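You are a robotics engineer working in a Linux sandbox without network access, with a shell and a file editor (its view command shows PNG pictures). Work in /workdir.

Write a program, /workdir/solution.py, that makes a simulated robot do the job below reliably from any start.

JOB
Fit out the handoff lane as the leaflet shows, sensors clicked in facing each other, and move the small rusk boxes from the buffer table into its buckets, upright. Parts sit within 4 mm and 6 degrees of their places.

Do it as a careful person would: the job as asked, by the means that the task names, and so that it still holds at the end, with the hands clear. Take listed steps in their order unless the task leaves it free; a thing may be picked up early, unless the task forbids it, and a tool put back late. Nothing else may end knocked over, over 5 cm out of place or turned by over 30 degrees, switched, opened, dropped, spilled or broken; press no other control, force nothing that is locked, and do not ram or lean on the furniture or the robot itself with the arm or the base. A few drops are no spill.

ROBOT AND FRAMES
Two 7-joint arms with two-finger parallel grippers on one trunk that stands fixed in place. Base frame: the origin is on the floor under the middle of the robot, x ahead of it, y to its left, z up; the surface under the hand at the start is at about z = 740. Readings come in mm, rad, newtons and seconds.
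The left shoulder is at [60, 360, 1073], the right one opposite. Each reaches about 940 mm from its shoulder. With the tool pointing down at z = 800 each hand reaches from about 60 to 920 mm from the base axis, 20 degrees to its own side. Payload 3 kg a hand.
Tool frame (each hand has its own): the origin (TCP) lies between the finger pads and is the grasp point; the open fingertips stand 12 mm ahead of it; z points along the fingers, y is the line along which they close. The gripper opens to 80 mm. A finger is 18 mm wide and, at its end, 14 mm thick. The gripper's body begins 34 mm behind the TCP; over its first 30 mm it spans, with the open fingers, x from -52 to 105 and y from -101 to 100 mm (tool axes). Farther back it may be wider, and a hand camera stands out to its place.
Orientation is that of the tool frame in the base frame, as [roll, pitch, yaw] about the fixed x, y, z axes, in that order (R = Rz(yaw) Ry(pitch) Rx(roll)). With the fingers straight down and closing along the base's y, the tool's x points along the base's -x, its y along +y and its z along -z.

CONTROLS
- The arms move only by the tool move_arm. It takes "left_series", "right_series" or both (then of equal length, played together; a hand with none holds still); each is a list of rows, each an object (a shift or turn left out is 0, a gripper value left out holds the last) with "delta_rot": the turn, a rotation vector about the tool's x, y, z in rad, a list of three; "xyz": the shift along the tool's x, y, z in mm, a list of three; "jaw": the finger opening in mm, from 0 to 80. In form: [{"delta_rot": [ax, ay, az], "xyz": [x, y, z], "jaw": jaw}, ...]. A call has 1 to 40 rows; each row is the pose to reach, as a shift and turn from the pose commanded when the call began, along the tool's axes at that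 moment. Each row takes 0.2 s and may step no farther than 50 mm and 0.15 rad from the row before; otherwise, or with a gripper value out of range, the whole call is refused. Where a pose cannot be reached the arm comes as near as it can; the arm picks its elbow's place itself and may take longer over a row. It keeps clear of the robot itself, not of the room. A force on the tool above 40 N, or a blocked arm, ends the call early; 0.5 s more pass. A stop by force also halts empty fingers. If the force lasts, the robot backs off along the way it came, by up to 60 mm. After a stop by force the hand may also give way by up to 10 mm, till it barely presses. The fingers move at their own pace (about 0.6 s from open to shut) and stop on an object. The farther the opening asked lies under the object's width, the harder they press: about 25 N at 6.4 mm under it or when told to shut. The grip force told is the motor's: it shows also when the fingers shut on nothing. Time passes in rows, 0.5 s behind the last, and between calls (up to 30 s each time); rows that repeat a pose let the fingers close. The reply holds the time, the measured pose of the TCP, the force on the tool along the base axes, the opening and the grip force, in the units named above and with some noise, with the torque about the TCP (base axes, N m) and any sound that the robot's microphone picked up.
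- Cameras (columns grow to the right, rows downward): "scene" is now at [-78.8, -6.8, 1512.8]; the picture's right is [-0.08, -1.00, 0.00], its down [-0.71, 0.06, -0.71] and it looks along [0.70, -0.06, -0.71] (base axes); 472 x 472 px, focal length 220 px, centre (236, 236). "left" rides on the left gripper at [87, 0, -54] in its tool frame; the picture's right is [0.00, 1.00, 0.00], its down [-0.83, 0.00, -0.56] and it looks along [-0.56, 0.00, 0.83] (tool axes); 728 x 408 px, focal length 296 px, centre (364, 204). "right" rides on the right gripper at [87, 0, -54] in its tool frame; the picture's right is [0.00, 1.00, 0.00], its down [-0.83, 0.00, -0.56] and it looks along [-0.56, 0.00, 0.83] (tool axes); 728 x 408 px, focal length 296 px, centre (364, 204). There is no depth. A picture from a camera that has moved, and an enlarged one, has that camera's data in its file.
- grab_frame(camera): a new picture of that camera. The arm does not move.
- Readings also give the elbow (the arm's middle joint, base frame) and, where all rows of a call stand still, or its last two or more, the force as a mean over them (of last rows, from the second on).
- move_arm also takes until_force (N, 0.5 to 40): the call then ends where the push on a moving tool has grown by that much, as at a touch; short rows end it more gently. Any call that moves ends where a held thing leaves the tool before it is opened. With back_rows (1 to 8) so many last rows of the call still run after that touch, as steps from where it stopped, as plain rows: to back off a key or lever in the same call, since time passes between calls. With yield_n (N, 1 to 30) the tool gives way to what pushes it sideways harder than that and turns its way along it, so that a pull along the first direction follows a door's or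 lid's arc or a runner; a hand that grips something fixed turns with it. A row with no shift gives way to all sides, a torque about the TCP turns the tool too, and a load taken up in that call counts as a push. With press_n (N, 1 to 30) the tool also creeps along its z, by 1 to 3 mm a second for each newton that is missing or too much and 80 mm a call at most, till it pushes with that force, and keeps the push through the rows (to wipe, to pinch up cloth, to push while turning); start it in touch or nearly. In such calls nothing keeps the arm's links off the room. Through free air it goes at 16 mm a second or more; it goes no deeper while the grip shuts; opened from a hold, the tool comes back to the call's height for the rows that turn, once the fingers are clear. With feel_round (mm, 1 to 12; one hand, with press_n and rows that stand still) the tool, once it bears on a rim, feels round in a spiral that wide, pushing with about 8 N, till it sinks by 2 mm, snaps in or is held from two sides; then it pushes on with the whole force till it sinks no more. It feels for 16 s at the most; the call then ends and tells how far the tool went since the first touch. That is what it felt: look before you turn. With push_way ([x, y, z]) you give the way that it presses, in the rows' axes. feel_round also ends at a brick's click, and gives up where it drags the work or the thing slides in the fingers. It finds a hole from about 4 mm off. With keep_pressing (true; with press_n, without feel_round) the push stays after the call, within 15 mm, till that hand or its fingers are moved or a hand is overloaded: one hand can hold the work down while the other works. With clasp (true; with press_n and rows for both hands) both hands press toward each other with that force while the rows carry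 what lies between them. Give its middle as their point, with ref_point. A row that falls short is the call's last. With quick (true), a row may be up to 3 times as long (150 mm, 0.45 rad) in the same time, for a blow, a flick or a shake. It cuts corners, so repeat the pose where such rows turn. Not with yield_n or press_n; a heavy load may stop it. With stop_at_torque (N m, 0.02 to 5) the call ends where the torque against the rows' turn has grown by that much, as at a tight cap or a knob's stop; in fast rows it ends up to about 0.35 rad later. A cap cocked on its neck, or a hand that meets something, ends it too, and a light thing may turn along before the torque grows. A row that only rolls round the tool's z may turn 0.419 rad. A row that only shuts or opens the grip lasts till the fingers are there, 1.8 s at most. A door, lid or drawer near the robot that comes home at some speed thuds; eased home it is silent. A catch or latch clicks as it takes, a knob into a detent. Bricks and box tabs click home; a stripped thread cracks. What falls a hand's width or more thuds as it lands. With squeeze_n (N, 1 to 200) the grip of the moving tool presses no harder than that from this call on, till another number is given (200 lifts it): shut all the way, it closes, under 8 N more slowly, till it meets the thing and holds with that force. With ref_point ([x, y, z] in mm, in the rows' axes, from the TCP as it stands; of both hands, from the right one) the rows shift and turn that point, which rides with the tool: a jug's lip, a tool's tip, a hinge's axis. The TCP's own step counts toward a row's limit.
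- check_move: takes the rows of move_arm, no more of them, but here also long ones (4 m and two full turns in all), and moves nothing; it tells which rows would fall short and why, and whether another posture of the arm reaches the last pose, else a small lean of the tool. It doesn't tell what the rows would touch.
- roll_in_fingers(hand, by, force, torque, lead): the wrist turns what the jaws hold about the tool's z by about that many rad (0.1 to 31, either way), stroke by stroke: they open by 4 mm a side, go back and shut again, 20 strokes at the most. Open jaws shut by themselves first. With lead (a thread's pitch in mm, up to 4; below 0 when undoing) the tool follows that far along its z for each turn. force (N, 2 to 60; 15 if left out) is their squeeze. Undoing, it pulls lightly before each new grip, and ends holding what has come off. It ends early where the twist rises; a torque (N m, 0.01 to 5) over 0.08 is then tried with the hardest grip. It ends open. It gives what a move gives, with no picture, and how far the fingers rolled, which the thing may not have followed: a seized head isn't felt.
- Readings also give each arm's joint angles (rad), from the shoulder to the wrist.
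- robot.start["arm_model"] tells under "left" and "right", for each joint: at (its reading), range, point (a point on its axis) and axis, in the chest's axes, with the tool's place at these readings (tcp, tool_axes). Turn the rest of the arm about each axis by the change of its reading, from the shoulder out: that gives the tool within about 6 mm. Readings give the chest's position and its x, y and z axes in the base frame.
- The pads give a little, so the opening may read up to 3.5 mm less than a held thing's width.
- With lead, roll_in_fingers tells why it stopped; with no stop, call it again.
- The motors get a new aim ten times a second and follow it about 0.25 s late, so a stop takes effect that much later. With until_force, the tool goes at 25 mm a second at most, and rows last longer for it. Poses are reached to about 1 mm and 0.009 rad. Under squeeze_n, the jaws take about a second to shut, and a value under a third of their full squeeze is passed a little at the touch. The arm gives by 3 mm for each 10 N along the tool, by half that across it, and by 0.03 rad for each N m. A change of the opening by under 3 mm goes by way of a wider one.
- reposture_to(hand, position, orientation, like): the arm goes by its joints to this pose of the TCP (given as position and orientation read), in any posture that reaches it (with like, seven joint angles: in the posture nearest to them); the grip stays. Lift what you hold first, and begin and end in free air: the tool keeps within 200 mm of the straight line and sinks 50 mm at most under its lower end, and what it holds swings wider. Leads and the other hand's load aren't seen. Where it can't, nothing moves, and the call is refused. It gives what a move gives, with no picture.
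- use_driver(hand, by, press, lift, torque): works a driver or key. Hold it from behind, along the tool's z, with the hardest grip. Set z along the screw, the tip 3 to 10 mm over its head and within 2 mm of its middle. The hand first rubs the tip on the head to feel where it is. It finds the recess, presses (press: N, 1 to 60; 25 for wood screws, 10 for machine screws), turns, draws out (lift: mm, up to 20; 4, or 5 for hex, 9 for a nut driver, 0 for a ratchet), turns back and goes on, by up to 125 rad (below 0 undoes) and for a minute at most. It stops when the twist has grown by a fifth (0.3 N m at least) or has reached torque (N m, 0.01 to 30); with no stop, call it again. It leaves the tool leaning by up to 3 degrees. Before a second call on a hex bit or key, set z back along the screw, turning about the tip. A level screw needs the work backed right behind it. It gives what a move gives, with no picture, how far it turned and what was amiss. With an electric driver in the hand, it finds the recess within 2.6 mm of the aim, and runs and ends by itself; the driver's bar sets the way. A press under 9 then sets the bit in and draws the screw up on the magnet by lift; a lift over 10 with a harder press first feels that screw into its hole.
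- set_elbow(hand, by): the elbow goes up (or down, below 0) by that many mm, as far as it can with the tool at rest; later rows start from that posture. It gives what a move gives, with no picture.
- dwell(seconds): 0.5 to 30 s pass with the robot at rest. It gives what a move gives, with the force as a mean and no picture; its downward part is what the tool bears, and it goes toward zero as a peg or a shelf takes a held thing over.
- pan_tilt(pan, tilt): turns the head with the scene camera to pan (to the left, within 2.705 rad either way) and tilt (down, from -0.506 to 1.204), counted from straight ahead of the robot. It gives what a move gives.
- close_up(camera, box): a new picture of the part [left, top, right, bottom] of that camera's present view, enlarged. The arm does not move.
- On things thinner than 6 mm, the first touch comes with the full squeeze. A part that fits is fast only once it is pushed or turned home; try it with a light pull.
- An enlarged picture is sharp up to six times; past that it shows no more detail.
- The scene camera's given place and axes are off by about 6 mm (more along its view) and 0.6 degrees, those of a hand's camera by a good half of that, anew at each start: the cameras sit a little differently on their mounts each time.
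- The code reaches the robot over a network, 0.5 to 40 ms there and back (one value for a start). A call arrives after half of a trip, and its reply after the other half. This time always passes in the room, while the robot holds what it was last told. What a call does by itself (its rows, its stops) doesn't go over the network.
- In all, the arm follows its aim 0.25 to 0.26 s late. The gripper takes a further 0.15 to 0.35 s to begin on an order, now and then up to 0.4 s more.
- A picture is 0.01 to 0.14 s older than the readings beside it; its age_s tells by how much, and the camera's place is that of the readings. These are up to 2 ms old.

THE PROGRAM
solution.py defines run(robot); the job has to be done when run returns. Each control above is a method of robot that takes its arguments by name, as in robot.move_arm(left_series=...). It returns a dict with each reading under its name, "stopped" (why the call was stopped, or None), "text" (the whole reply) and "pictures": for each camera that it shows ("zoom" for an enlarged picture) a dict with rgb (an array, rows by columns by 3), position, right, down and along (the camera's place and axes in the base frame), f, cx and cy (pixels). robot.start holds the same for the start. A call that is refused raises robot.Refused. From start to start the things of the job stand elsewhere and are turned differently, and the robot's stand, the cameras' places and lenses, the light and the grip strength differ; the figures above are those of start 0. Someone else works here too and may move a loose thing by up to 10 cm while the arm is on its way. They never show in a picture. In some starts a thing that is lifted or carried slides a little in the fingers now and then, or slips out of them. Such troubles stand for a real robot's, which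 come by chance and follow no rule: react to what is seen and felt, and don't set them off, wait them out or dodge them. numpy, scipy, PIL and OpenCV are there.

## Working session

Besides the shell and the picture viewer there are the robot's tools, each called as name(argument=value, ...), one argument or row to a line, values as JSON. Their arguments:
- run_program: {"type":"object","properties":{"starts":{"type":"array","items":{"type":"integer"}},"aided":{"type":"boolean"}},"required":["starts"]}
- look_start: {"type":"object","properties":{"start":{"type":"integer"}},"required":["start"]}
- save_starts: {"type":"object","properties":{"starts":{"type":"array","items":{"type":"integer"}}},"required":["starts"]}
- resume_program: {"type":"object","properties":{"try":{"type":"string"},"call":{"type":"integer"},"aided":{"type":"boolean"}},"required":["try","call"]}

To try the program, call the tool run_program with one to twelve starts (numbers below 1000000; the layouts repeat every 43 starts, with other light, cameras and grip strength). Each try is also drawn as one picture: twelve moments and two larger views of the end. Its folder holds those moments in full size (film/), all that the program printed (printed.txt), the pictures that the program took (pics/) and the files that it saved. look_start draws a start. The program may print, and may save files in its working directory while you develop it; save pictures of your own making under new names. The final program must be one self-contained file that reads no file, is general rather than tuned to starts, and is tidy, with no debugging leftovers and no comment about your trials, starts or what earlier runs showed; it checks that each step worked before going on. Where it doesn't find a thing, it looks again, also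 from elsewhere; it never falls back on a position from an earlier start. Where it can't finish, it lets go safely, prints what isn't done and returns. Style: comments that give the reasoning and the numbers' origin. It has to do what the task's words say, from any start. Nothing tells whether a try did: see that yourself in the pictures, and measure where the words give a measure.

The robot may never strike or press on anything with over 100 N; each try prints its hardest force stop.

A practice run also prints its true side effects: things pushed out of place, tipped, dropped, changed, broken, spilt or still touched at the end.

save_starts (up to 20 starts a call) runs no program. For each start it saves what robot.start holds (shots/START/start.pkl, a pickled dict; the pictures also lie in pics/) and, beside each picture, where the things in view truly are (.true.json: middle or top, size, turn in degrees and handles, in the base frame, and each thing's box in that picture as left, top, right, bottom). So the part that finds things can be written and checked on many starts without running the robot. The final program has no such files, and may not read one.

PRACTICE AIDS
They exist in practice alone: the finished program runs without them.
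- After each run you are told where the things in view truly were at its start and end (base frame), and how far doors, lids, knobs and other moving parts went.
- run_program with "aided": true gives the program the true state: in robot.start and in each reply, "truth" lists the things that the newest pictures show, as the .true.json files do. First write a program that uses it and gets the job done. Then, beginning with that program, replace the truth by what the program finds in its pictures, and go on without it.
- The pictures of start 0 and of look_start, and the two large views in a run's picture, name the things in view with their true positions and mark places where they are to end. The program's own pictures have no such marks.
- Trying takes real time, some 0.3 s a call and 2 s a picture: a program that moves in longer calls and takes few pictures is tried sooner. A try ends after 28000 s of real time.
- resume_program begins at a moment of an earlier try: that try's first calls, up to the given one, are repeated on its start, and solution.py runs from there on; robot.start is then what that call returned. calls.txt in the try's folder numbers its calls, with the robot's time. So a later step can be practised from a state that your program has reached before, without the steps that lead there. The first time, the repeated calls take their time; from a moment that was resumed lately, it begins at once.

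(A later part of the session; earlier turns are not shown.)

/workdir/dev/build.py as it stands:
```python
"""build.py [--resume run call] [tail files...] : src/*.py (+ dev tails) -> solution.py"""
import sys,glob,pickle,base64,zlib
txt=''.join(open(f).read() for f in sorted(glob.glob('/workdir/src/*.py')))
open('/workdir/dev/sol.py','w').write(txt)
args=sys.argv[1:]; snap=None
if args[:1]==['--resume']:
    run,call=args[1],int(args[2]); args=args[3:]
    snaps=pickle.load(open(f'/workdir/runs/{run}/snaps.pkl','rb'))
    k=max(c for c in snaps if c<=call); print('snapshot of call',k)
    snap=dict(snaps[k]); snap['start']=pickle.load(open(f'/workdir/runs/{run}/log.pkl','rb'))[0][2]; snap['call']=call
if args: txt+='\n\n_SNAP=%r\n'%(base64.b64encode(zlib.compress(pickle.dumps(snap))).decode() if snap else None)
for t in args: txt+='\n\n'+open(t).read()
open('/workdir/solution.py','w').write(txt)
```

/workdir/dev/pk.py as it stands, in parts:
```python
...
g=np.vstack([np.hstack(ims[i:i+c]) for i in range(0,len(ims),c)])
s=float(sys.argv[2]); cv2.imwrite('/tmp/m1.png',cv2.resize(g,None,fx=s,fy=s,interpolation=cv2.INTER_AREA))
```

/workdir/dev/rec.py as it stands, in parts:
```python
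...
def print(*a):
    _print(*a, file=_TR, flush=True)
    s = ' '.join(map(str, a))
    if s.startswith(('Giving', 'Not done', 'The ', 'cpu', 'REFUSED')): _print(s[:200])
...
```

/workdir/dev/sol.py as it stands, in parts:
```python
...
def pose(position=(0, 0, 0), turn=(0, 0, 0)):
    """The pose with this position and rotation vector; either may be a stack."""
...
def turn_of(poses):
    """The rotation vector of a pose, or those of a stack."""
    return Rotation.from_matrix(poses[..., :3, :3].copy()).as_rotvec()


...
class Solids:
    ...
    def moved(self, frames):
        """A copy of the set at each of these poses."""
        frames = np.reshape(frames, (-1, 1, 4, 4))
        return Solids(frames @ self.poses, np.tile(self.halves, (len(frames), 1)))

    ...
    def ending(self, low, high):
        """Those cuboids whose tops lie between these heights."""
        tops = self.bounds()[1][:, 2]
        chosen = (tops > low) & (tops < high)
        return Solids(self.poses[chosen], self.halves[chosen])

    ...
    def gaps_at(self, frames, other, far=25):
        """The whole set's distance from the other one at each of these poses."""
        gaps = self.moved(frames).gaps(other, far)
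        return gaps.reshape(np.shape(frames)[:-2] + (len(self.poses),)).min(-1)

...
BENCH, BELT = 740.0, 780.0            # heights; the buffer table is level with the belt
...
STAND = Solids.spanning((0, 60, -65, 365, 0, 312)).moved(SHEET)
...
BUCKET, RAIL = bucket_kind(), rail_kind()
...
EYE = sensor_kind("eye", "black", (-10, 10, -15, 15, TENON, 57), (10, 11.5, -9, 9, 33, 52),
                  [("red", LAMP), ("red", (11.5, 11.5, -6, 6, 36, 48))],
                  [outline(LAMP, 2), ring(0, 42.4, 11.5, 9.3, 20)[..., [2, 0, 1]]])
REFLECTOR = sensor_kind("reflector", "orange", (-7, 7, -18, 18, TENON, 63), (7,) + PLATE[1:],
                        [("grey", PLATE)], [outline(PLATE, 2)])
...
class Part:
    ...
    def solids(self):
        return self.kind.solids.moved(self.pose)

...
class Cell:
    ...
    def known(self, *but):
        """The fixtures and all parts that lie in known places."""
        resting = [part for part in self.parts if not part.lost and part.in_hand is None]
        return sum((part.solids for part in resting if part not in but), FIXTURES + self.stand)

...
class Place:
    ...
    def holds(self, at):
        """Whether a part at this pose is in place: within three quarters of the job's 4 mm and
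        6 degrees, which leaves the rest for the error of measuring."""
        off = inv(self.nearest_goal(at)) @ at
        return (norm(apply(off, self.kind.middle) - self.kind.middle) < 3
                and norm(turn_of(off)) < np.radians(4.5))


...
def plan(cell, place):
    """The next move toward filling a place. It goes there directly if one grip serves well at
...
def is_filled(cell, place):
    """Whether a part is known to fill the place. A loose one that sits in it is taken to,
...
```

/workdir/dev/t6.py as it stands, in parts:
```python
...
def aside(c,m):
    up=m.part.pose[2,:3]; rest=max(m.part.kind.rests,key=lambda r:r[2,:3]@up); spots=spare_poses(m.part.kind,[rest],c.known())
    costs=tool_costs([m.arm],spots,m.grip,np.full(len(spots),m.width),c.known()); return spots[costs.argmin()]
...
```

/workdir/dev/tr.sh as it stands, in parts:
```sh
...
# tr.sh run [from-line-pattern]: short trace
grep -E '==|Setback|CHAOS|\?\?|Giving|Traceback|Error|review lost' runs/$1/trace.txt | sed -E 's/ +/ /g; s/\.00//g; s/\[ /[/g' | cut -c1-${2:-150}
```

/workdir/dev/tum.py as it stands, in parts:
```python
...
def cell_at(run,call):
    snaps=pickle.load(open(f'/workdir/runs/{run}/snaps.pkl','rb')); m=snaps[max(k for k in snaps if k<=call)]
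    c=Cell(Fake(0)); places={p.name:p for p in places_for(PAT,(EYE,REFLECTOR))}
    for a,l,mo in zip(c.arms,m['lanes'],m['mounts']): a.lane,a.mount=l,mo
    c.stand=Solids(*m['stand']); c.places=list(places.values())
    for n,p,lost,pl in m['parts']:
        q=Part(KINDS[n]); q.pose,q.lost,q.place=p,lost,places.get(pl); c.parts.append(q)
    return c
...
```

```bash
cd /workdir/dev; cat > t29.py <<'E'
from t6 import *
rng=np.random.default_rng(int(sys.argv[1])); t00=time.time()
while time.time()-t00<float(sys.argv[2]):
    c=cell_at('041_start12',194); lx,ly=rng.choice([665,715,765]),rng.choice([-100,-50,0,50,100])
    for a in c.arms: a.lane=pose((lx,ly,0))
    c.stand=STAND.moved(pose((rng.uniform(205,250),rng.uniform(-620,-520),BENCH)))
    k=rng.choice([0,3,4,5,6,6,7,7]); place=c.places[k]
    others=[p for p in c.parts if p.kind in (BUCKET,RAIL,EYE,REFLECTOR)]
    c.parts=[p for p in c.parts if p not in others]
    for pl in c.places[:k]:
        q=Part(pl.kind); q.pose,q.place,q.lost=pl.pose,pl,False; c.parts.append(q)
    p=Part(place.kind); p.lost=False; c.parts.append(p)
    while True:
        at=pose((rng.uniform(-250,230),rng.uniform(-600,-105),BENCH),Z*rng.uniform(0,7))
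        g=p.kind.solids.gaps_at(at,c.known(p).ending(BENCH+1,np.inf),40)
        if 0<g<25: break
    p.pose=at; out=[]; t0=time.time()
    for j in range(6):
        try: m=plan(c,place)
        except Trouble as e: out.append(str(e)); break
        out.append('%s%s %.0f'%('' if m.part is p else m.part.kind.name+' ','DRAG' if m.drags else 'a' if m.goal is None else '>' if place.holds(m.goal) else 's',m.cost))
        if np.isinf(m.cost): break
        m.part.pose=aside(c,m) if m.goal is None else m.goal
        if is_filled(c,place): break
    print('ok ' if is_filled(c,place) else 'BAD',lx,ly,place.name,at[:2,3].round(),'%.2f'%turn_of(at)[2],'gap %.0f'%g,out,'%.0fs'%(time.time()-t0),flush=True)
E
(OMP_NUM_THREADS=1 python t29.py 1 400 > /tmp/a1.txt & OMP_NUM_THREADS=1 python t29.py 2 400 > /tmp/a2.txt; wait); cat /tmp/a1.txt /tmp/a2.txt | wc -l; cat /tmp/a1.txt /tmp/a2.txt | grep -E "BAD|DRAG|'a " | cut -c1-170
```

```text
813
ok  665 -100 eye [ 136. -123.] 1.05 gap 7 ['DRAG 6', '> 3'] 14s
ok  665 0 reflector [ -63. -118.] -1.91 gap 5 ['DRAG 3', '> 3'] 19s
ok  715 100 eye [ -60. -134.] 1.41 gap 21 ['a 6', '> 2'] 9s
BAD 765 100 eye [ 204. -202.] 2.00 gap 22 ['no grip takes the eye to its place'] 7s
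ok  715 -50 reflector [ 209. -559.] 2.21 gap 17 ['a 9', '> 2'] 4s
ok  765 50 eye [ 206. -497.] -2.94 gap 24 ['DRAG 7', '> 2'] 7s
ok  765 50 eye [ 197. -293.] 3.11 gap 14 ['DRAG 6', '> 2'] 7s
ok  715 -50 right rail [ 207. -192.] -3.12 gap 16 ['a 7', '> 4'] 2s
ok  665 50 eye [ 197. -209.] 1.40 gap 24 ['a 6', '> 2'] 6s
ok  715 -50 right rail [  79. -172.] -0.27 gap 19 ['a 4', '> 4'] 3s
ok  765 50 reflector [ 222. -447.] -1.09 gap 2 ['DRAG 10', '> 3'] 5s
ok  765 50 right rail [ 135. -588.] 1.56 gap 1 ['a 8', '> 3'] 2s
ok  665 100 eye [ -15. -129.] -2.11 gap 12 ['a 5', '> 1'] 6s
ok  715 50 eye [ 216. -200.] -1.57 gap 9 ['DRAG 7', '> 2'] 8s
ok  765 -100 eye [ 173. -480.] -2.44 gap 3 ['a 11', '> 1'] 5s
ok  765 50 eye [ 202. -478.] -1.89 gap 7 ['a 11', '> 1'] 5s
ok  765 -50 eye [ 226. -345.] 0.37 gap 12 ['DRAG 18', 's 18', '> 1'] 10s
BAD 765 100 reflector [ 224. -306.] 3.10 gap 6 ['no grip takes the reflector to its place'] 6s
ok  715 0 eye [  55. -133.] -1.40 gap 21 ['a 5', '> 1'] 6s
ok  665 -50 eye [ -76. -134.] 1.24 gap 7 ['a 7', '> 2'] 8s
ok  715 -100 reflector [ 117. -135.] -0.93 gap 18 ['a 7', '> 2'] 5s
BAD 765 -50 left rail [ 183. -592.] 1.55 gap 2 ['no grip takes the rail to its place'] 3s
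ok  715 -100 right rail [ 139. -505.] 1.65 gap 1 ['a 6', '> 4'] 2s
BAD 765 0 eye [ 205. -389.] -0.61 gap 3 ['no grip takes the eye to its place'] 6s
ok  715 100 eye [ 212. -199.] -2.42 gap 16 ['a 9', '> 1'] 5s
ok  665 50 reflector [ 129. -147.] 0.18 gap 22 ['a 7', '> 2'] 8s
ok  765 50 reflector [ 193. -553.] -1.51 gap 22 ['a 11', '> 2'] 5s
ok  715 -50 reflector [  65. -117.] -1.48 gap 8 ['a 6', '> 2'] 5s
ok  765 -50 eye [ 216. -342.] -0.47 gap 2 ['DRAG 8', '> 4'] 7s
ok  665 100 eye [ -38. -121.] -0.96 gap 4 ['a 9', '> 1'] 7s
ok  765 100 eye [ 202. -273.] -1.41 gap 19 ['DRAG 10', '> 3'] 8s
ok  765 -50 reflector [ 204. -463.] 0.62 gap 3 ['DRAG 14', 's 15', '> 2'] 9s
ok  765 -50 eye [  14. -120.] -2.12 gap 4 ['a 4', '> 2'] 6s
ok  665 -100 reflector [ -23. -117.] -0.95 gap 1 ['a 9', '> 2'] 6s
ok  765 100 eye [ 205. -537.] -2.18 gap 15 ['DRAG 8', '> 2'] 6s
ok  765 -50 eye [ 204. -250.] 0.95 gap 6 ['DRAG 7', '> 4'] 7s
ok  765 0 eye [ 222. -446.] 1.18 gap 8 ['DRAG 15', 's 10', '> 1'] 6s
BAD 765 100 reflector [ 217. -283.] 2.09 gap 15 ['no grip takes the reflector to its place'] 6s
ok  665 -100 reflector [ 202. -197.] 1.66 gap 23 ['a 6', '> 2'] 4s
ok  765 50 reflector [  66. -130.] -2.89 gap 11 ['a 6', '> 2'] 3s
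ok  665 100 reflector [ 127. -150.] -2.04 gap 14 ['a 6', '> 2'] 4s
ok  715 50 eye [ 202. -275.] 2.89 gap 25 ['a 3', '> 1'] 4s
ok  715 100 reflector [ 188. -185.] 0.29 gap 1 ['DRAG 5', '> 3'] 6s
BAD 765 -100 eye [ 205. -414.] 1.19 gap 3 ['no grip takes the eye to its place'] 4s
ok  765 50 reflector [ 218. -360.] 3.09 gap 12 ['DRAG 10', '> 4'] 4s
ok  765 -50 reflector [ 207. -183.] 0.91 gap 2 ['DRAG 11', '> 3'] 5s
ok  715 50 left rail [ 189. -501.] -1.81 gap 4 ['a 6', '> 3'] 2s
ok  665 50 reflector [ 141. -171.] -1.56 gap 3 ['a 8', '> 2'] 3s
ok  765 0 eye [  63. -119.] -2.39 gap 1 ['a 6', '> 2'] 5s
ok  765 100 reflector [ 203. -578.] -1.33 gap 16 ['a 14', '> 2'] 4s
ok  665 0 reflector [ 221. -242.] 0.19 gap 12 ['a 4', '> 3'] 4s
ok  765 50 left rail [ 102. -542.] -1.71 gap 17 ['a 5', '> 4'] 2s
ok  765 -100 right rail [ 220. -185.] 0.09 gap 0 ['a 9', '> 4'] 2s
BAD 765 0 reflector [ 219. -195.] 0.70 gap 12 ['no grip takes the reflector to its place'] 7s
ok  765 50 eye [ 210. -356.] 0.48 gap 14 ['DRAG 8', 's 8', '> 2'] 8s
BAD 765 -100 reflector [ 200. -525.] 1.60 gap 18 ['no grip takes the reflector to its place'] 6s
ok  765 -50 right rail [ 122. -334.] -1.50 gap 6 ['a 6', '> 3'] 2s
BAD 765 0 eye [ 229. -217.] 0.93 gap 3 ['no grip takes the eye to its place'] 7s
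BAD 765 -100 reflector [ 219. -576.] -0.56 gap 20 ['no grip takes the reflector to its place'] 6s
ok  715 -100 reflector [  64. -130.] -2.98 gap 11 ['a 15', '> 2'] 5s
ok  765 -100 eye [   4. -129.] 0.66 gap 11 ['a 6', '> 2'] 5s
ok  665 100 eye [ 184. -196.] -0.10 gap 15 ['a 4', '> 2'] 5s
ok  765 0 reflector [ 151. -134.] 3.11 gap 3 ['DRAG 8', '> 2'] 7s
ok  765 100 reflector [ 124. -121.] 2.94 gap 2 ['a 11', '> 2'] 5s
ok  765 -100 eye [ 185. -230.] 1.51 gap 12 ['a 6', '> 1'] 5s
ok  665 50 reflector [ -64. -128.] 1.34 gap 17 ['a 6', '> 2'] 9s
ok  765 0 right rail [  79. -525.] -1.85 gap 22 ['a 4', '> 3'] 2s
ok  765 100 reflector [ 177. -204.] -0.94 gap 22 ['DRAG 8', '> 3'] 7s
ok  715 50 reflector [ 207. -237.] -1.77 gap 22 ['a 4', '> 2'] 5s
ok  765 -100 reflector [ 198. -354.] -2.78 gap 7 ['DRAG 7', 's 8', '> 2'] 7s
ok  765 -100 eye [ 203. -266.] -2.97 gap 6 ['DRAG 6', '> 3'] 8s
ok  765 0 reflector [ 224. -374.] -0.23 gap 3 ['DRAG 14', '> 5'] 6s
ok  715 100 reflector [ 137. -165.] -1.79 gap 5 ['a 8', '> 2'] 5s
BAD 765 50 reflector [ 229. -199.] 1.39 gap 10 ['no grip takes the reflector to its place'] 7s
ok  765 0 left rail [  -8. -147.] 0.12 gap 14 ['a 5', '> 4'] 3s
ok  765 0 left rail [   6. -157.] 3.13 gap 11 ['a 5', '> 4'] 3s
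ok  765 -50 reflector [ 145. -122.] -0.39 gap 3 ['DRAG 7', '> 3'] 8s
ok  765 0 eye [ 108. -127.] 1.88 gap 13 ['DRAG 5', '> 1'] 9s
ok  765 0 eye [ 205. -315.] 2.14 gap 23 ['DRAG 7', '> 2'] 8s
BAD 765 -100 eye [ 210. -499.] -0.70 gap 24 ['no grip takes the eye to its place'] 7s
ok  765 -100 left rail [ 106. -418.] 1.46 gap 25 ['a 5', '> 4'] 2s
ok  715 100 reflector [ 135. -164.] 1.70 gap 8 ['a 8', '> 2'] 5s
BAD 765 -50 eye [ 219. -503.] -1.94 gap 5 ['no grip takes the eye to its place'] 6s
ok  765 50 left rail [ 102. -299.] 1.85 gap 0 ['a 5', '> 4'] 2s
ok  765 -50 reflector [ 226. -285.] 2.17 gap 1 ['DRAG 10', '> 4'] 6s
ok  765 100 eye [ 197. -348.] 2.38 gap 2 ['DRAG 7', '> 3'] 6s
ok  765 100 eye [  30. -133.] -0.76 gap 15 ['a 7', '> 1'] 5s
ok  665 100 eye [ 205. -191.] -1.34 gap 12 ['DRAG 5', '> 1'] 9s
ok  765 -50 eye [ 193. -204.] -2.55 gap 15 ['a 9', '> 1'] 4s
ok  765 -50 left rail [ 122. -485.] -1.48 gap 17 ['a 8', '> 4'] 2s
ok  715 0 eye [  29. -116.] -1.05 gap 0 ['a 5', '> 1'] 6s
ok  715 -50 eye [ -71. -120.] 1.89 gap 6 ['a 6', '> 1'] 11s
ok  715 -50 reflector [ 137. -124.] -1.35 gap 5 ['DRAG 6', '> 2'] 8s
ok  665 -50 reflector [ 217. -267.] 1.57 gap 18 ['a 3', '> 2'] 3s
ok  665 100 reflector [ 189. -240.] 1.29 gap 5 ['a 3', '> 2'] 4s
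ok  715 0 eye [ 224. -211.] -0.03 gap 16 ['DRAG 5', '> 2'] 7s
ok  765 0 eye [ 200. -186.] 0.49 gap 3 ['DRAG 8', 's 6', '> 1'] 7s
ok  765 0 reflector [ 192. -562.] 0.12 gap 9 ['DRAG 8', '> 4'] 6s
ok  765 50 eye [ 205. -441.] -1.12 gap 5 ['a 14', '> 2'] 3s
BAD 765 -100 reflector [ 200. -380.] -0.18 gap 5 ['no grip takes the reflector to its place'] 4s
ok  765 -100 reflector [ 206. -371.] 1.59 gap 2 ['a 14', '> 2'] 3s
ok  715 50 reflector [ 200. -218.] 1.17 gap 12 ['a 6', '> 2'] 4s
ok  765 0 left rail [ 110. -195.] -0.46 gap 11 ['a 6', '> 4'] 2s
ok  765 50 eye [ 143. -130.] 1.61 gap 2 ['DRAG 8', 's 7', '> 1'] 6s
ok  765 -100 reflector [ 163. -502.] 0.56 gap 23 ['a 8', '> 2'] 3s
```

```bash
cd /workdir; python dev/build.py dev/rec.py dev/x4.py
```

```text
(no output)
```

run_program(
  starts=[22,23,24,25,26,27,28,29,30,31,32],
)

```text
start 22: the program ran to its end; ended at 1196 s after 659 calls; force stops 0; side effects: none; picture: runs/045_start22/film.png
truly, at the start (base frame, mm): lane bucket middle [428.0, -214.0, 756.0], turned 57.0 degrees; lane bucket middle [560.0, -251.0, 756.0], turned -74.0 degrees; lane bucket middle [577.0, -526.0, 756.0], turned 79.0 degrees; lane bucket middle [795.0, -264.0, 756.0], turned -161.0 degrees; guide rail middle [626.0, -377.0, 750.0], turned -90.0 degrees; guide rail middle [688.0, -551.0, 750.0], turned -161.0 degrees; small rusk box middle [793.0, 305.0, 817.0], turned -62.0 degrees; small rusk box middle [542.0, 394.0, 817.0], turned -92.0 degrees; small rusk box middle [620.0, 386.0, 817.0], turned 40.0 degrees; small rusk box middle [609.0, 222.0, 817.0], turned -88.0 degrees; small rusk box middle [786.0, 393.0, 817.0], turned -100.0 degrees; small rusk box middle [715.0, 233.0, 817.0], turned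 -56.0 degrees; small rusk box middle [626.0, 288.0, 817.0], turned 170.0 degrees; small rusk box middle [722.0, 303.0, 817.0], turned -91.0 degrees; small rusk box middle [549.0, 302.0, 817.0], turned -6.0 degrees; small rusk box middle [698.0, 392.0, 817.0], turned -87.0 degrees
truly, at the end (base frame, mm): lane bucket middle [782.0, 1.0, 796.0], turned -90.0 degrees; lane bucket middle [704.0, 1.0, 796.0], turned -90.0 degrees; lane bucket middle [548.0, 1.0, 796.0], turned -90.0 degrees; lane bucket middle [626.0, 0.0, 796.0], turned -90.0 degrees; guide rail middle [664.0, 87.0, 824.0], turned -90.0 degrees; guide rail middle [665.0, -87.0, 824.0], turned 90.0 degrees; small rusk box middle [783.0, 1.0, 828.0], turned -90.0 degrees; small rusk box middle [703.0, 42.0, 828.0], turned -90.0 degrees; small rusk box middle [627.0, 41.0, 828.0], turned 90.0 degrees; small rusk box middle [548.0, -40.0, 828.0], turned -90.0 degrees; small rusk box middle [704.0, -41.0, 828.0], turned -90.0 degrees; small rusk box middle [704.0, 0.0, 828.0], turned -90.0 degrees; small rusk box middle [548.0, 1.0, 828.0], turned 90.0 degrees; small rusk box middle [626.0, -41.0, 828.0], turned -90.0 degrees; small rusk box middle [549.0, 42.0, 828.0], turned -90.0 degrees; small rusk box middle [783.0, -40.0, 828.0], turned 90.0 degrees
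The lane is fitted out and filled.
cpu 64 wall 1505

start 23: the program ran to its end; ended at 882 s after 504 calls; force stops 0; side effects: none; picture: runs/045_start23/film.png
truly, at the start (base frame, mm): lane bucket middle [448.0, -185.0, 756.0], turned 172.0 degrees; lane bucket middle [596.0, -209.0, 756.0], turned 61.0 degrees; lane bucket middle [741.0, -526.0, 756.0], turned 38.0 degrees; lane bucket middle [807.0, -253.0, 756.0], turned -115.0 degrees; guide rail middle [564.0, -323.0, 750.0], turned -91.0 degrees; guide rail middle [634.0, -400.0, 750.0], turned -104.0 degrees; small rusk box middle [782.0, 300.0, 817.0], turned -58.0 degrees; small rusk box middle [552.0, 377.0, 817.0], turned -19.0 degrees; small rusk box middle [626.0, 378.0, 817.0], turned -91.0 degrees; small rusk box middle [620.0, 252.0, 817.0], turned -81.0 degrees; small rusk box middle [780.0, 395.0, 817.0], turned -61.0 degrees; small rusk box middle [692.0, 225.0, 817.0], turned -95.0 degrees; small rusk box middle [631.0, 312.0, 817.0], turned -89.0 degrees; small rusk box middle [708.0, 289.0, 817.0], turned -82.0 degrees; small rusk box middle [539.0, 282.0, 817.0], turned -121.0 degrees; small rusk box middle [702.0, 382.0, 817.0], turned -88.0 degrees
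truly, at the end (base frame, mm): lane bucket middle [704.0, 0.0, 796.0], turned 90.0 degrees; lane bucket middle [626.0, 0.0, 796.0], turned 90.0 degrees; lane bucket middle [782.0, 0.0, 796.0], turned -90.0 degrees; lane bucket middle [548.0, 0.0, 796.0], turned 90.0 degrees; guide rail middle [665.0, -87.0, 824.0], turned -90.0 degrees; guide rail middle [665.0, 87.0, 824.0], turned 90.0 degrees; small rusk box middle [783.0, 0.0, 828.0], turned -90.0 degrees; small rusk box middle [704.0, 41.0, 828.0], turned -90.0 degrees; small rusk box middle [625.0, 42.0, 828.0], turned -90.0 degrees; small rusk box middle [547.0, -41.0, 828.0], turned -90.0 degrees; small rusk box middle [704.0, -41.0, 828.0], turned -90.0 degrees; small rusk box middle [625.0, -41.0, 828.0], turned -90.0 degrees; small rusk box middle [548.0, 0.0, 828.0], turned -90.0 degrees; small rusk box middle [704.0, -1.0, 828.0], turned -90.0 degrees; small rusk box middle [627.0, 0.0, 828.0], turned -90.0 degrees; small rusk box middle [782.0, -41.0, 828.0], turned 90.0 degrees
The lane is fitted out and filled.
cpu 38 wall 1083

start 24: the program ran to its end; ended at 1285 s after 712 calls; force stops 0; side effects: none; picture: runs/045_start24/film.png
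truly, at the start (base frame, mm): lane bucket middle [386.0, -167.0, 756.0], turned -16.0 degrees; lane bucket middle [542.0, -177.0, 756.0], turned 32.0 degrees; lane bucket middle [685.0, -167.0, 756.0], turned -63.0 degrees; lane bucket middle [817.0, -223.0, 756.0], turned -88.0 degrees; guide rail middle [540.0, -350.0, 750.0], turned -91.0 degrees; guide rail middle [506.0, -503.0, 750.0], turned 101.0 degrees; small rusk box middle [778.0, 354.0, 817.0], turned -86.0 degrees; small rusk box middle [548.0, 446.0, 817.0], turned -82.0 degrees; small rusk box middle [630.0, 463.0, 817.0], turned 84.0 degrees; small rusk box middle [619.0, 271.0, 817.0], turned -84.0 degrees; small rusk box middle [778.0, 448.0, 817.0], turned -79.0 degrees; small rusk box middle [690.0, 280.0, 817.0], turned 171.0 degrees; small rusk box middle [628.0, 374.0, 817.0], turned -168.0 degrees; small rusk box middle [704.0, 359.0, 817.0], turned -91.0 degrees; small rusk box middle [556.0, 354.0, 817.0], turned 127.0 degrees; small rusk box middle [702.0, 429.0, 817.0], turned -83.0 degrees
truly, at the end (base frame, mm): lane bucket middle [626.0, 50.0, 796.0], turned -90.0 degrees; lane bucket middle [782.0, 50.0, 796.0], turned -90.0 degrees; lane bucket middle [548.0, 50.0, 796.0], turned 90.0 degrees; lane bucket middle [704.0, 50.0, 796.0], turned -90.0 degrees; guide rail middle [665.0, 137.0, 824.0], turned 90.0 degrees; guide rail middle [665.0, -37.0, 824.0], turned 90.0 degrees; small rusk box middle [548.0, 92.0, 828.0], turned -90.0 degrees; small rusk box middle [626.0, 9.0, 828.0], turned -90.0 degrees; small rusk box middle [626.0, 92.0, 828.0], turned 90.0 degrees; small rusk box middle [782.0, 9.0, 828.0], turned 90.0 degrees; small rusk box middle [782.0, 50.0,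 828.0], turned -90.0 degrees; small rusk box middle [704.0, 91.0, 828.0], turned -90.0 degrees; small rusk box middle [704.0, 50.0, 828.0], turned 90.0 degrees; small rusk box middle [547.0, 51.0, 828.0], turned -90.0 degrees; small rusk box middle [705.0, 9.0, 828.0], turned 90.0 degrees; small rusk box middle [549.0, 9.0, 828.0], turned -90.0 degrees
The lane is fitted out and filled.
cpu 109 wall 1592

start 25: the program ran to its end; ended at 902 s after 536 calls; force stops 0; side effects: none; picture: runs/045_start25/film.png
truly, at the start (base frame, mm): lane bucket middle [518.0, -226.0, 756.0], turned 160.0 degrees; lane bucket middle [664.0, -323.0, 756.0], turned -74.0 degrees; lane bucket middle [821.0, -300.0, 756.0], turned 78.0 degrees; lane bucket middle [795.0, -607.0, 756.0], turned -137.0 degrees; guide rail middle [617.0, -420.0, 750.0], turned -91.0 degrees; guide rail middle [533.0, -566.0, 750.0], turned -139.0 degrees; small rusk box middle [776.0, 256.0, 817.0], turned -179.0 degrees; small rusk box middle [529.0, 321.0, 817.0], turned -92.0 degrees; small rusk box middle [612.0, 340.0, 817.0], turned -95.0 degrees; small rusk box middle [623.0, 170.0, 817.0], turned -80.0 degrees; small rusk box middle [790.0, 334.0, 817.0], turned -104.0 degrees; small rusk box middle [707.0, 176.0, 817.0], turned -89.0 degrees; small rusk box middle [637.0, 270.0, 817.0], turned -89.0 degrees; small rusk box middle [708.0, 270.0, 817.0], turned 78.0 degrees; small rusk box middle [552.0, 247.0, 817.0], turned -74.0 degrees; small rusk box middle [710.0, 370.0, 817.0], turned -11.0 degrees
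truly, at the end (base frame, mm): lane bucket middle [548.0, -49.0, 796.0], turned -90.0 degrees; lane bucket middle [626.0, -49.0, 796.0], turned -90.0 degrees; lane bucket middle [704.0, -49.0, 796.0], turned 90.0 degrees; lane bucket middle [782.0, -50.0, 796.0], turned -90.0 degrees; guide rail middle [665.0, -137.0, 824.0], turned -90.0 degrees; guide rail middle [665.0, 37.0, 824.0], turned -90.0 degrees; small rusk box middle [547.0, -8.0, 828.0], turned -90.0 degrees; small rusk box middle [548.0, -50.0, 828.0], turned -90.0 degrees; small rusk box middle [625.0, -8.0, 828.0], turned -90.0 degrees; small rusk box middle [784.0, -91.0, 828.0], turned -90.0 degrees; small rusk box middle [783.0, -50.0, 828.0], turned -90.0 degrees; small rusk box middle [626.0, -91.0, 828.0], turned -90.0 degrees; small rusk box middle [705.0, -50.0, 828.0], turned -90.0 degrees; small rusk box middle [705.0, -8.0, 828.0], turned 90.0 degrees; small rusk box middle [625.0, -49.0, 828.0], turned -90.0 degrees; small rusk box middle [782.0, -9.0, 828.0], turned 90.0 degrees
The lane is fitted out and filled.
cpu 39 wall 1109

start 26: the program ran to its end; ended at 1124 s after 629 calls; force stops 0; side effects: none; picture: runs/045_start26/film.png
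truly, at the start (base frame, mm): lane bucket middle [422.0, -303.0, 756.0], turned -126.0 degrees; lane bucket middle [559.0, -341.0, 756.0], turned -109.0 degrees; lane bucket middle [690.0, -360.0, 756.0], turned -101.0 degrees; lane bucket middle [814.0, -347.0, 756.0], turned -106.0 degrees; guide rail middle [640.0, -505.0, 750.0], turned -93.0 degrees; guide rail middle [665.0, -587.0, 750.0], turned 86.0 degrees; small rusk box middle [806.0, 205.0, 817.0], turned -99.0 degrees; small rusk box middle [530.0, 314.0, 817.0], turned -107.0 degrees; small rusk box middle [620.0, 275.0, 817.0], turned -158.0 degrees; small rusk box middle [616.0, 126.0, 817.0], turned -92.0 degrees; small rusk box middle [799.0, 279.0, 817.0], turned -96.0 degrees; small rusk box middle [690.0, 98.0, 817.0], turned 48.0 degrees; small rusk box middle [624.0, 199.0, 817.0], turned 153.0 degrees; small rusk box middle [698.0, 208.0, 817.0], turned -94.0 degrees; small rusk box middle [530.0, 218.0, 817.0], turned -92.0 degrees; small rusk box middle [713.0, 290.0, 817.0], turned -117.0 degrees
truly, at the end (base frame, mm): lane bucket middle [704.0, -100.0, 796.0], turned -90.0 degrees; lane bucket middle [548.0, -100.0, 796.0], turned -90.0 degrees; lane bucket middle [782.0, -100.0, 796.0], turned 90.0 degrees; lane bucket middle [626.0, -100.0, 796.0], turned -90.0 degrees; guide rail middle [665.0, -187.0, 824.0], turned -90.0 degrees; guide rail middle [665.0, -13.0, 824.0], turned 90.0 degrees; small rusk box middle [627.0, -99.0, 828.0], turned -90.0 degrees; small rusk box middle [703.0, -99.0, 828.0], turned -90.0 degrees; small rusk box middle [548.0, -141.0, 828.0], turned -90.0 degrees; small rusk box middle [783.0, -141.0, 828.0], turned -90.0 degrees; small rusk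 box middle [548.0, -58.0, 828.0], turned -90.0 degrees; small rusk box middle [704.0, -58.0, 828.0], turned 90.0 degrees; small rusk box middle [549.0, -99.0, 828.0], turned 90.0 degrees; small rusk box middle [626.0, -141.0, 828.0], turned -90.0 degrees; small rusk box middle [703.0, -141.0, 828.0], turned -90.0 degrees; small rusk box middle [627.0, -58.0, 828.0], turned -90.0 degrees
The lane is fitted out and filled.
cpu 84 wall 1405

start 27: the program ran to its end; ended at 967 s after 548 calls; force stops 0; side effects: none; picture: runs/045_start27/film.png
truly, at the start (base frame, mm): lane bucket middle [520.0, -340.0, 756.0], turned -46.0 degrees; lane bucket middle [382.0, -127.0, 756.0], turned 56.0 degrees; lane bucket middle [593.0, -454.0, 756.0], turned -3.0 degrees; lane bucket middle [698.0, -303.0, 756.0], turned 107.0 degrees; guide rail middle [658.0, -635.0, 750.0], turned 122.0 degrees; guide rail middle [626.0, -522.0, 750.0], turned -93.0 degrees; small rusk box middle [793.0, 207.0, 817.0], turned -83.0 degrees; small rusk box middle [559.0, 283.0, 817.0], turned -118.0 degrees; small rusk box middle [632.0, 288.0, 817.0], turned 85.0 degrees; small rusk box middle [624.0, 141.0, 817.0], turned -76.0 degrees; small rusk box middle [819.0, 286.0, 817.0], turned -156.0 degrees; small rusk box middle [719.0, 149.0, 817.0], turned 107.0 degrees; small rusk box middle [630.0, 209.0, 817.0], turned -96.0 degrees; small rusk box middle [708.0, 230.0, 817.0], turned -87.0 degrees; small rusk box middle [552.0, 204.0, 817.0], turned 16.0 degrees; small rusk box middle [741.0, 300.0, 817.0], turned -133.0 degrees
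truly, at the end (base frame, mm): lane bucket middle [626.0, -100.0, 796.0], turned 90.0 degrees; lane bucket middle [782.0, -100.0, 796.0], turned -90.0 degrees; lane bucket middle [704.0, -100.0, 796.0], turned 90.0 degrees; lane bucket middle [548.0, -100.0, 796.0], turned 90.0 degrees; guide rail middle [665.0, -13.0, 824.0], turned 90.0 degrees; guide rail middle [665.0, -187.0, 824.0], turned -90.0 degrees; small rusk box middle [626.0, -100.0, 828.0], turned -90.0 degrees; small rusk box middle [704.0, -100.0, 828.0], turned -90.0 degrees; small rusk box middle [548.0, -141.0, 828.0], turned 90.0 degrees; small rusk box middle [782.0, -141.0, 828.0], turned -90.0 degrees; small rusk box middle [704.0, -141.0, 828.0], turned -90.0 degrees; small rusk box middle [704.0, -58.0, 828.0], turned 90.0 degrees; small rusk box middle [548.0, -100.0, 828.0], turned -90.0 degrees; small rusk box middle [627.0, -140.0, 828.0], turned -90.0 degrees; small rusk box middle [548.0, -58.0, 828.0], turned -90.0 degrees; small rusk box middle [627.0, -58.0, 828.0], turned -90.0 degrees
The lane is fitted out and filled.
cpu 45 wall 1200

start 28: the program ran to its end; ended at 1018 s after 573 calls; force stops 0; side effects: none; picture: runs/045_start28/film.png
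truly, at the start (base frame, mm): lane bucket middle [589.0, -173.0, 756.0], turned -100.0 degrees; lane bucket middle [729.0, -190.0, 756.0], turned -80.0 degrees; lane bucket middle [836.0, -193.0, 756.0], turned -86.0 degrees; lane bucket middle [926.0, -193.0, 756.0], turned -85.0 degrees; guide rail middle [754.0, -317.0, 750.0], turned 102.0 degrees; guide rail middle [745.0, -380.0, 750.0], turned -89.0 degrees; small rusk box middle [877.0, 366.0, 817.0], turned -91.0 degrees; small rusk box middle [655.0, 424.0, 817.0], turned -90.0 degrees; small rusk box middle [724.0, 438.0, 817.0], turned -96.0 degrees; small rusk box middle [731.0, 282.0, 817.0], turned -93.0 degrees; small rusk box middle [894.0, 429.0, 817.0], turned -97.0 degrees; small rusk box middle [837.0, 290.0, 817.0], turned -91.0 degrees; small rusk box middle [723.0, 359.0, 817.0], turned -79.0 degrees; small rusk box middle [808.0, 367.0, 817.0], turned 156.0 degrees; small rusk box middle [638.0, 359.0, 817.0], turned -85.0 degrees; small rusk box middle [817.0, 435.0, 817.0], turned -93.0 degrees
truly, at the end (base frame, mm): lane bucket middle [804.0, 50.0, 796.0], turned -90.0 degrees; lane bucket middle [882.0, 50.0, 796.0], turned 90.0 degrees; lane bucket middle [726.0, 50.0, 796.0], turned -90.0 degrees; lane bucket middle [648.0, 50.0, 796.0], turned 90.0 degrees; guide rail middle [765.0, -37.0, 824.0], turned 90.0 degrees; guide rail middle [765.0, 137.0, 824.0], turned 90.0 degrees; small rusk box middle [726.0, 50.0, 828.0], turned 90.0 degrees; small rusk box middle [805.0, 92.0, 828.0], turned 90.0 degrees; small rusk box middle [882.0, 9.0, 828.0], turned 90.0 degrees; small rusk box middle [882.0, 92.0, 828.0], turned 89.0 degrees; small rusk box middle [647.0, 92.0,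 828.0], turned 90.0 degrees; small rusk box middle [727.0, 9.0, 828.0], turned -90.0 degrees; small rusk box middle [803.0, 50.0, 828.0], turned -90.0 degrees; small rusk box middle [648.0, 50.0, 828.0], turned 90.0 degrees; small rusk box middle [804.0, 9.0, 828.0], turned -90.0 degrees; small rusk box middle [726.0, 92.0, 828.0], turned 90.0 degrees
The lane is fitted out and filled.
cpu 40 wall 1257

start 29: the program ran to its end; ended at 997 s after 561 calls; force stops 0; side effects: none; picture: runs/045_start29/film.png
truly, at the start (base frame, mm): lane bucket middle [520.0, -287.0, 756.0], turned 108.0 degrees; lane bucket middle [671.0, -300.0, 756.0], turned 90.0 degrees; lane bucket middle [745.0, -615.0, 756.0], turned -74.0 degrees; lane bucket middle [883.0, -318.0, 756.0], turned -89.0 degrees; guide rail middle [558.0, -413.0, 750.0], turned 99.0 degrees; guide rail middle [688.0, -510.0, 750.0], turned -85.0 degrees; small rusk box middle [843.0, 252.0, 817.0], turned -98.0 degrees; small rusk box middle [584.0, 328.0, 817.0], turned -130.0 degrees; small rusk box middle [685.0, 346.0, 817.0], turned -82.0 degrees; small rusk box middle [673.0, 184.0, 817.0], turned -92.0 degrees; small rusk box middle [839.0, 340.0, 817.0], turned -86.0 degrees; small rusk box middle [770.0, 174.0, 817.0], turned -84.0 degrees; small rusk box middle [693.0, 248.0, 817.0], turned -105.0 degrees; small rusk box middle [773.0, 272.0, 817.0], turned -1.0 degrees; small rusk box middle [605.0, 253.0, 817.0], turned -79.0 degrees; small rusk box middle [760.0, 338.0, 817.0], turned -88.0 degrees
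truly, at the end (base frame, mm): lane bucket middle [754.0, -50.0, 796.0], turned 90.0 degrees; lane bucket middle [676.0, -49.0, 796.0], turned 90.0 degrees; lane bucket middle [832.0, -50.0, 796.0], turned -90.0 degrees; lane bucket middle [598.0, -50.0, 796.0], turned 90.0 degrees; guide rail middle [715.0, -136.0, 824.0], turned 90.0 degrees; guide rail middle [715.0, 37.0, 824.0], turned -90.0 degrees; small rusk box middle [598.0, -9.0, 828.0], turned 90.0 degrees; small rusk box middle [754.0, -51.0, 828.0], turned -90.0 degrees; small rusk box middle [832.0, -8.0, 828.0], turned 90.0 degrees; small rusk box middle [833.0, -91.0, 828.0], turned -90.0 degrees; small rusk box middle [753.0, -91.0, 828.0], turned -90.0 degrees; small rusk box middle [753.0, -9.0, 828.0], turned -90.0 degrees; small rusk box middle [676.0, -90.0, 828.0], turned -90.0 degrees; small rusk box middle [599.0, -50.0, 828.0], turned -90.0 degrees; small rusk box middle [676.0, -50.0, 828.0], turned -90.0 degrees; small rusk box middle [676.0, -8.0, 828.0], turned -90.0 degrees
The lane is fitted out and filled.
cpu 52 wall 1259

start 30: the program ran to its end; ended at 862 s after 514 calls; force stops 0; side effects: none; picture: runs/045_start30/film.png
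truly, at the start (base frame, mm): lane bucket middle [605.0, -221.0, 756.0], turned 159.0 degrees; lane bucket middle [392.0, -130.0, 756.0], turned -111.0 degrees; lane bucket middle [755.0, -252.0, 756.0], turned -93.0 degrees; lane bucket middle [836.0, -252.0, 756.0], turned -90.0 degrees; guide rail middle [553.0, -317.0, 750.0], turned -89.0 degrees; guide rail middle [540.0, -392.0, 750.0], turned -88.0 degrees; small rusk box middle [789.0, 322.0, 817.0], turned -107.0 degrees; small rusk box middle [561.0, 398.0, 817.0], turned -98.0 degrees; small rusk box middle [632.0, 380.0, 817.0], turned 79.0 degrees; small rusk box middle [636.0, 222.0, 817.0], turned -86.0 degrees; small rusk box middle [788.0, 394.0, 817.0], turned -96.0 degrees; small rusk box middle [707.0, 226.0, 817.0], turned -89.0 degrees; small rusk box middle [632.0, 287.0, 817.0], turned -72.0 degrees; small rusk box middle [712.0, 307.0, 817.0], turned -91.0 degrees; small rusk box middle [543.0, 318.0, 817.0], turned -97.0 degrees; small rusk box middle [703.0, 374.0, 817.0], turned -89.0 degrees
truly, at the end (base frame, mm): lane bucket middle [548.0, 1.0, 796.0], turned -90.0 degrees; lane bucket middle [782.0, 1.0, 796.0], turned 90.0 degrees; lane bucket middle [704.0, 0.0, 796.0], turned -90.0 degrees; lane bucket middle [626.0, 1.0, 796.0], turned -90.0 degrees; guide rail middle [664.0, 88.0, 824.0], turned 90.0 degrees; guide rail middle [665.0, -86.0, 824.0], turned -90.0 degrees; small rusk box middle [626.0, 1.0, 828.0], turned 90.0 degrees; small rusk box middle [705.0, 1.0, 828.0], turned 90.0 degrees; small rusk box middle [782.0, 42.0, 828.0], turned -90.0 degrees; small rusk box middle [548.0, -40.0, 828.0], turned -90.0 degrees; small rusk box middle [547.0, 42.0, 828.0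], turned -90.0 degrees; small rusk box middle [704.0, 42.0, 828.0], turned -90.0 degrees; small rusk box middle [548.0, 1.0, 828.0], turned -90.0 degrees; small rusk box middle [626.0, -40.0, 828.0], turned -90.0 degrees; small rusk box middle [704.0, -41.0, 828.0], turned 90.0 degrees; small rusk box middle [627.0, 42.0, 828.0], turned -90.0 degrees
The lane is fitted out and filled.
cpu 41 wall 1127

start 31: the program ran to its end; ended at 803 s after 480 calls; force stops 0; side effects: none; picture: runs/045_start31/film.png
truly, at the start (base frame, mm): lane bucket middle [445.0, -71.0, 756.0], turned 172.0 degrees; lane bucket middle [677.0, -131.0, 756.0], turned 141.0 degrees; lane bucket middle [717.0, -524.0, 756.0], turned -78.0 degrees; lane bucket middle [850.0, -159.0, 756.0], turned -174.0 degrees; guide rail middle [493.0, -277.0, 750.0], turned -116.0 degrees; guide rail middle [683.0, -415.0, 750.0], turned -97.0 degrees; small rusk box middle [833.0, 359.0, 817.0], turned -92.0 degrees; small rusk box middle [598.0, 429.0, 817.0], turned 170.0 degrees; small rusk box middle [669.0, 436.0, 817.0], turned -69.0 degrees; small rusk box middle [676.0, 272.0, 817.0], turned -98.0 degrees; small rusk box middle [814.0, 450.0, 817.0], turned -87.0 degrees; small rusk box middle [758.0, 293.0, 817.0], turned -79.0 degrees; small rusk box middle [665.0, 350.0, 817.0], turned -132.0 degrees; small rusk box middle [769.0, 359.0, 817.0], turned -89.0 degrees; small rusk box middle [590.0, 358.0, 817.0], turned -88.0 degrees; small rusk box middle [744.0, 429.0, 817.0], turned 162.0 degrees
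truly, at the end (base frame, mm): lane bucket middle [832.0, 51.0, 796.0], turned -90.0 degrees; lane bucket middle [676.0, 50.0, 796.0], turned 90.0 degrees; lane bucket middle [754.0, 50.0, 796.0], turned -90.0 degrees; lane bucket middle [598.0, 51.0, 796.0], turned 90.0 degrees; guide rail middle [715.0, 137.0, 824.0], turned -90.0 degrees; guide rail middle [715.0, -37.0, 824.0], turned -90.0 degrees; small rusk box middle [676.0, 50.0, 828.0], turned -90.0 degrees; small rusk box middle [598.0, 50.0, 828.0], turned 90.0 degrees; small rusk box middle [833.0, 10.0, 828.0], turned 90.0 degrees; small rusk box middle [676.0, 91.0, 828.0], turned -90.0 degrees; small rusk box middle [754.0, 9.0, 828.0], turned -90.0 degrees; small rusk box middle [754.0, 50.0, 828.0], turned -90.0 degrees; small rusk box middle [754.0, 92.0, 828.0], turned -90.0 degrees; small rusk box middle [677.0, 9.0, 828.0], turned -90.0 degrees; small rusk box middle [597.0, 92.0, 828.0], turned -90.0 degrees; small rusk box middle [833.0, 92.0, 828.0], turned 90.0 degrees
The lane is fitted out and filled.
cpu 31 wall 1008

start 32: the program ran to its end; ended at 895 s after 529 calls; force stops 0; side effects: none; picture: runs/045_start32/film.png
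truly, at the start (base frame, mm): lane bucket middle [443.0, -129.0, 756.0], turned 54.0 degrees; lane bucket middle [685.0, -216.0, 756.0], turned -91.0 degrees; lane bucket middle [819.0, -506.0, 756.0], turned 15.0 degrees; lane bucket middle [808.0, -145.0, 756.0], turned -12.0 degrees; guide rail middle [727.0, -324.0, 750.0], turned 84.0 degrees; guide rail middle [702.0, -390.0, 750.0], turned -87.0 degrees; small rusk box middle [828.0, 383.0, 817.0], turned -89.0 degrees; small rusk box middle [606.0, 439.0, 817.0], turned -65.0 degrees; small rusk box middle [684.0, 423.0, 817.0], turned 2.0 degrees; small rusk box middle [667.0, 273.0, 817.0], turned -100.0 degrees; small rusk box middle [833.0, 450.0, 817.0], turned -102.0 degrees; small rusk box middle [738.0, 273.0, 817.0], turned -89.0 degrees; small rusk box middle [672.0, 343.0, 817.0], turned -90.0 degrees; small rusk box middle [757.0, 339.0, 817.0], turned -81.0 degrees; small rusk box middle [595.0, 369.0, 817.0], turned -89.0 degrees; small rusk box middle [747.0, 413.0, 817.0], turned -96.0 degrees
truly, at the end (base frame, mm): lane bucket middle [832.0, 50.0, 796.0], turned -90.0 degrees; lane bucket middle [598.0, 50.0, 796.0], turned 90.0 degrees; lane bucket middle [754.0, 50.0, 796.0], turned 90.0 degrees; lane bucket middle [676.0, 50.0, 796.0], turned -90.0 degrees; guide rail middle [715.0, 137.0, 824.0], turned -90.0 degrees; guide rail middle [715.0, -37.0, 824.0], turned 90.0 degrees; small rusk box middle [677.0, 51.0, 828.0], turned -90.0 degrees; small rusk box middle [753.0, 92.0, 828.0], turned -90.0 degrees; small rusk box middle [598.0, 9.0, 828.0], turned -90.0 degrees; small rusk box middle [676.0, 92.0, 828.0], turned -90.0 degrees; small rusk box middle [755.0, 10.0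, 828.0], turned 90.0 degrees; small rusk box middle [677.0, 10.0, 828.0], turned -90.0 degrees; small rusk box middle [599.0, 49.0, 828.0], turned -90.0 degrees; small rusk box middle [754.0, 51.0, 828.0], turned -90.0 degrees; small rusk box middle [599.0, 91.0, 828.0], turned -90.0 degrees; small rusk box middle [832.0, 92.0, 828.0], turned -90.0 degrees
The lane is fitted out and filled.
cpu 43 wall 1107
```

```bash
cd /workdir; for s in 22 23 24 25 26 27 28 29 30 31 32; do echo "--- $s"; grep -E 'Setback|review lost|DRAG|aside|No spare|not parked|Traceback|REFUSED|\?\? .* (at|LOST)' runs/045_start$s/trace.txt | sed -E 's/ +/ /g; s/\.00//g; s/\[ /[/g' | cut -c1-130; done
```

```text
--- 22
Setback: the rail has slipped out
 [181] ?? rail at [5 -556 749] up [0.94 0.34 -0]
Setback: the rail has slipped out
 [221] ?? rail at [-211 74 747] up [1 -0.06 -0]
[221] == right rail right rail from [-221 75 747] to aside cost 7.0 w 20 lean 0 [90 14 10]
No spare spot reached: the rail has slipped out
Setback: the right arm fell short (stopped in row 2 (right hand): the held thing left the tool; the commanded pose is now the meas
 [248] ?? rail at [-209 74 747] up [-1 0.08 -0.02]
[248] == right rail right rail from [-199 73 748] to aside cost 10.0 w 24 lean 13 [-90 14 10]
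 [277] ?? rail at [-289 68 749] up [0.71 -0.71 -0]
Setback: the red box has slipped out
 [598] ?? red box at [27 253 801] up [0.94 -0.35 -0.01]
--- 23
[188] == eye right eye from [117 -146 740] to aside cost 6.8 w 26 lean 7 [1 5 63]
 [221] ?? eye at [-291 68 775] up [0 -0 1]
--- 24
Setback: the fingers did not close on the bucket
 [99] ?? bucket at [-150 -313 757] up [0.01 0 1]
[215] == eye right eye from [126 -138 740] to aside cost 7.3 w 26 lean 25 [1 -13 60]
No spare spot reached: the eye has slipped out
Setback: the right arm fell short (stopped in row 1 (right hand): the held thing left the tool; the commanded pose is now the meas
 [241] ?? eye at [81 -131 750] up [0.88 0.47 0]
[241] == eye right eye from [50 -148 750] to DRAG [50 -248 750] cost 5.6 w 70 lean 15 [23 -3 -9]
 [264] ?? eye at [82 -231 751] up [0.87 0.49 0.09]
Setback: the eye has slipped out
Setback: the right arm fell short (stopped in row 1 (right hand): the held thing left the tool; the commanded pose is now the meas
 [290] ?? eye at [82 -246 756] up [0.96 -0.29 -0]
Setback: the reflector has slipped out
 [354] ?? reflector at [-82 -145 758] up [0.22 0.97 0.01]
Setback: the blue box has slipped out
 [482] ?? blue box at [93 296 801] up [0.01 1 -0]
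--- 25
Setback: the bucket has slipped out
 [104] ?? bucket at [119 3 805] up [-0 -0 1]
Setback: the bucket has slipped out
Setback: the right arm fell short (stopped in row 2 (right hand): the held thing left the tool; the commanded pose is now the meas
 [172] ?? bucket at [-19 -274 756] up [-0 -0 1]
--- 26
 [82] ?? reflector LOST
 [92] ?? reflector LOST
 [102] ?? reflector LOST
 [112] ?? reflector LOST
 [127] ?? reflector at [228 -464 770] up [0.83 -0.02 0.55]
Setback: the bucket has slipped out
Setback: the left arm fell short (stopped in row 1 (left hand): the held thing left the tool; the commanded pose is now the measur
 [177] ?? bucket LOST
 [191] ?? bucket at [44 -2 802] up [-0.02 -0.09 1]
Setback: the red box has slipped out
 [601] ?? red box at [-58 236 817] up [-0 -0 1]
--- 27
Setback: the eye has slipped out
 [211] ?? eye at [62 -213 755] up [1 -0.05 0.01]
Setback: the blue box has slipped out
 [452] ?? blue box at [-108 319 818] up [-0 0 1]
--- 28
Setback: no free way for the left hand
 [297] ?? yellow box at [-290 70 777] up [-0 0 1]
Setback: the blue box has slipped out
 [526] ?? blue box at [109 392 818] up [-0 0 1]
--- 29
Setback: the eye has slipped out
 [229] ?? eye at [-324 106 750] up [-0.76 0.65 0.01]
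Setback: the reflector has slipped out
 [274] ?? reflector at [-14 -245 747] up [-0.88 -0.47 -0]
Setback: the reflector is not where it was let go
 [330] ?? reflector at [-117 -122 844] up [0.01 0.01 1]
--- 30
 [117] review lost bucket [171 -251 756]
Setback: a part is not where it was
 [137] ?? bucket at [99 -231 756] up [-0.01 -0 1]
Setback: the red box has slipped out
 [357] ?? red box at [40 40 829] up [-0.01 0 1]
--- 31
 [465] review lost reflector [-117 -122 845]
 [479] ?? reflector at [-117 -122 845] up [0 0.01 1]
--- 32
Setback: the yellow box has slipped out
 [385] ?? yellow box at [36 376 800] up [1 0.03 0]
Setback: the yellow box has slipped out
 [445] ?? yellow box at [-262 57 760] up [-0.54 -0.84 -0.01]
```

```bash
cd /workdir; cat > dev/fin.py <<'E'
"""fin.py batch starts... : the first picture of each run's last inspection"""
import sys,glob,cv2,numpy as np
ims=[]
for s in sys.argv[2:]:
    fs=sorted(glob.glob(f'/workdir/runs/{sys.argv[1]}_start{s}/pics/*.png'),key=lambda f:int(f.split('/')[-1].split('_')[0]))
    im=cv2.resize(cv2.imread(fs[-4])[::-1,::-1],(728,408))[:,124:604].copy(); cv2.putText(im,s,(5,24),0,0.9,(0,255,255),2); ims.append(im)
c=4; ims+=[np.zeros_like(ims[0])]*(-len(ims)%c)
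cv2.imwrite('/tmp/m1.png',np.vstack([np.hstack(ims[i:i+c]) for i in range(0,len(ims),c)]))
E
python dev/fin.py 045 22 23 24 25 26 27 28 29 30 31 32
```

```text
(no output)
```

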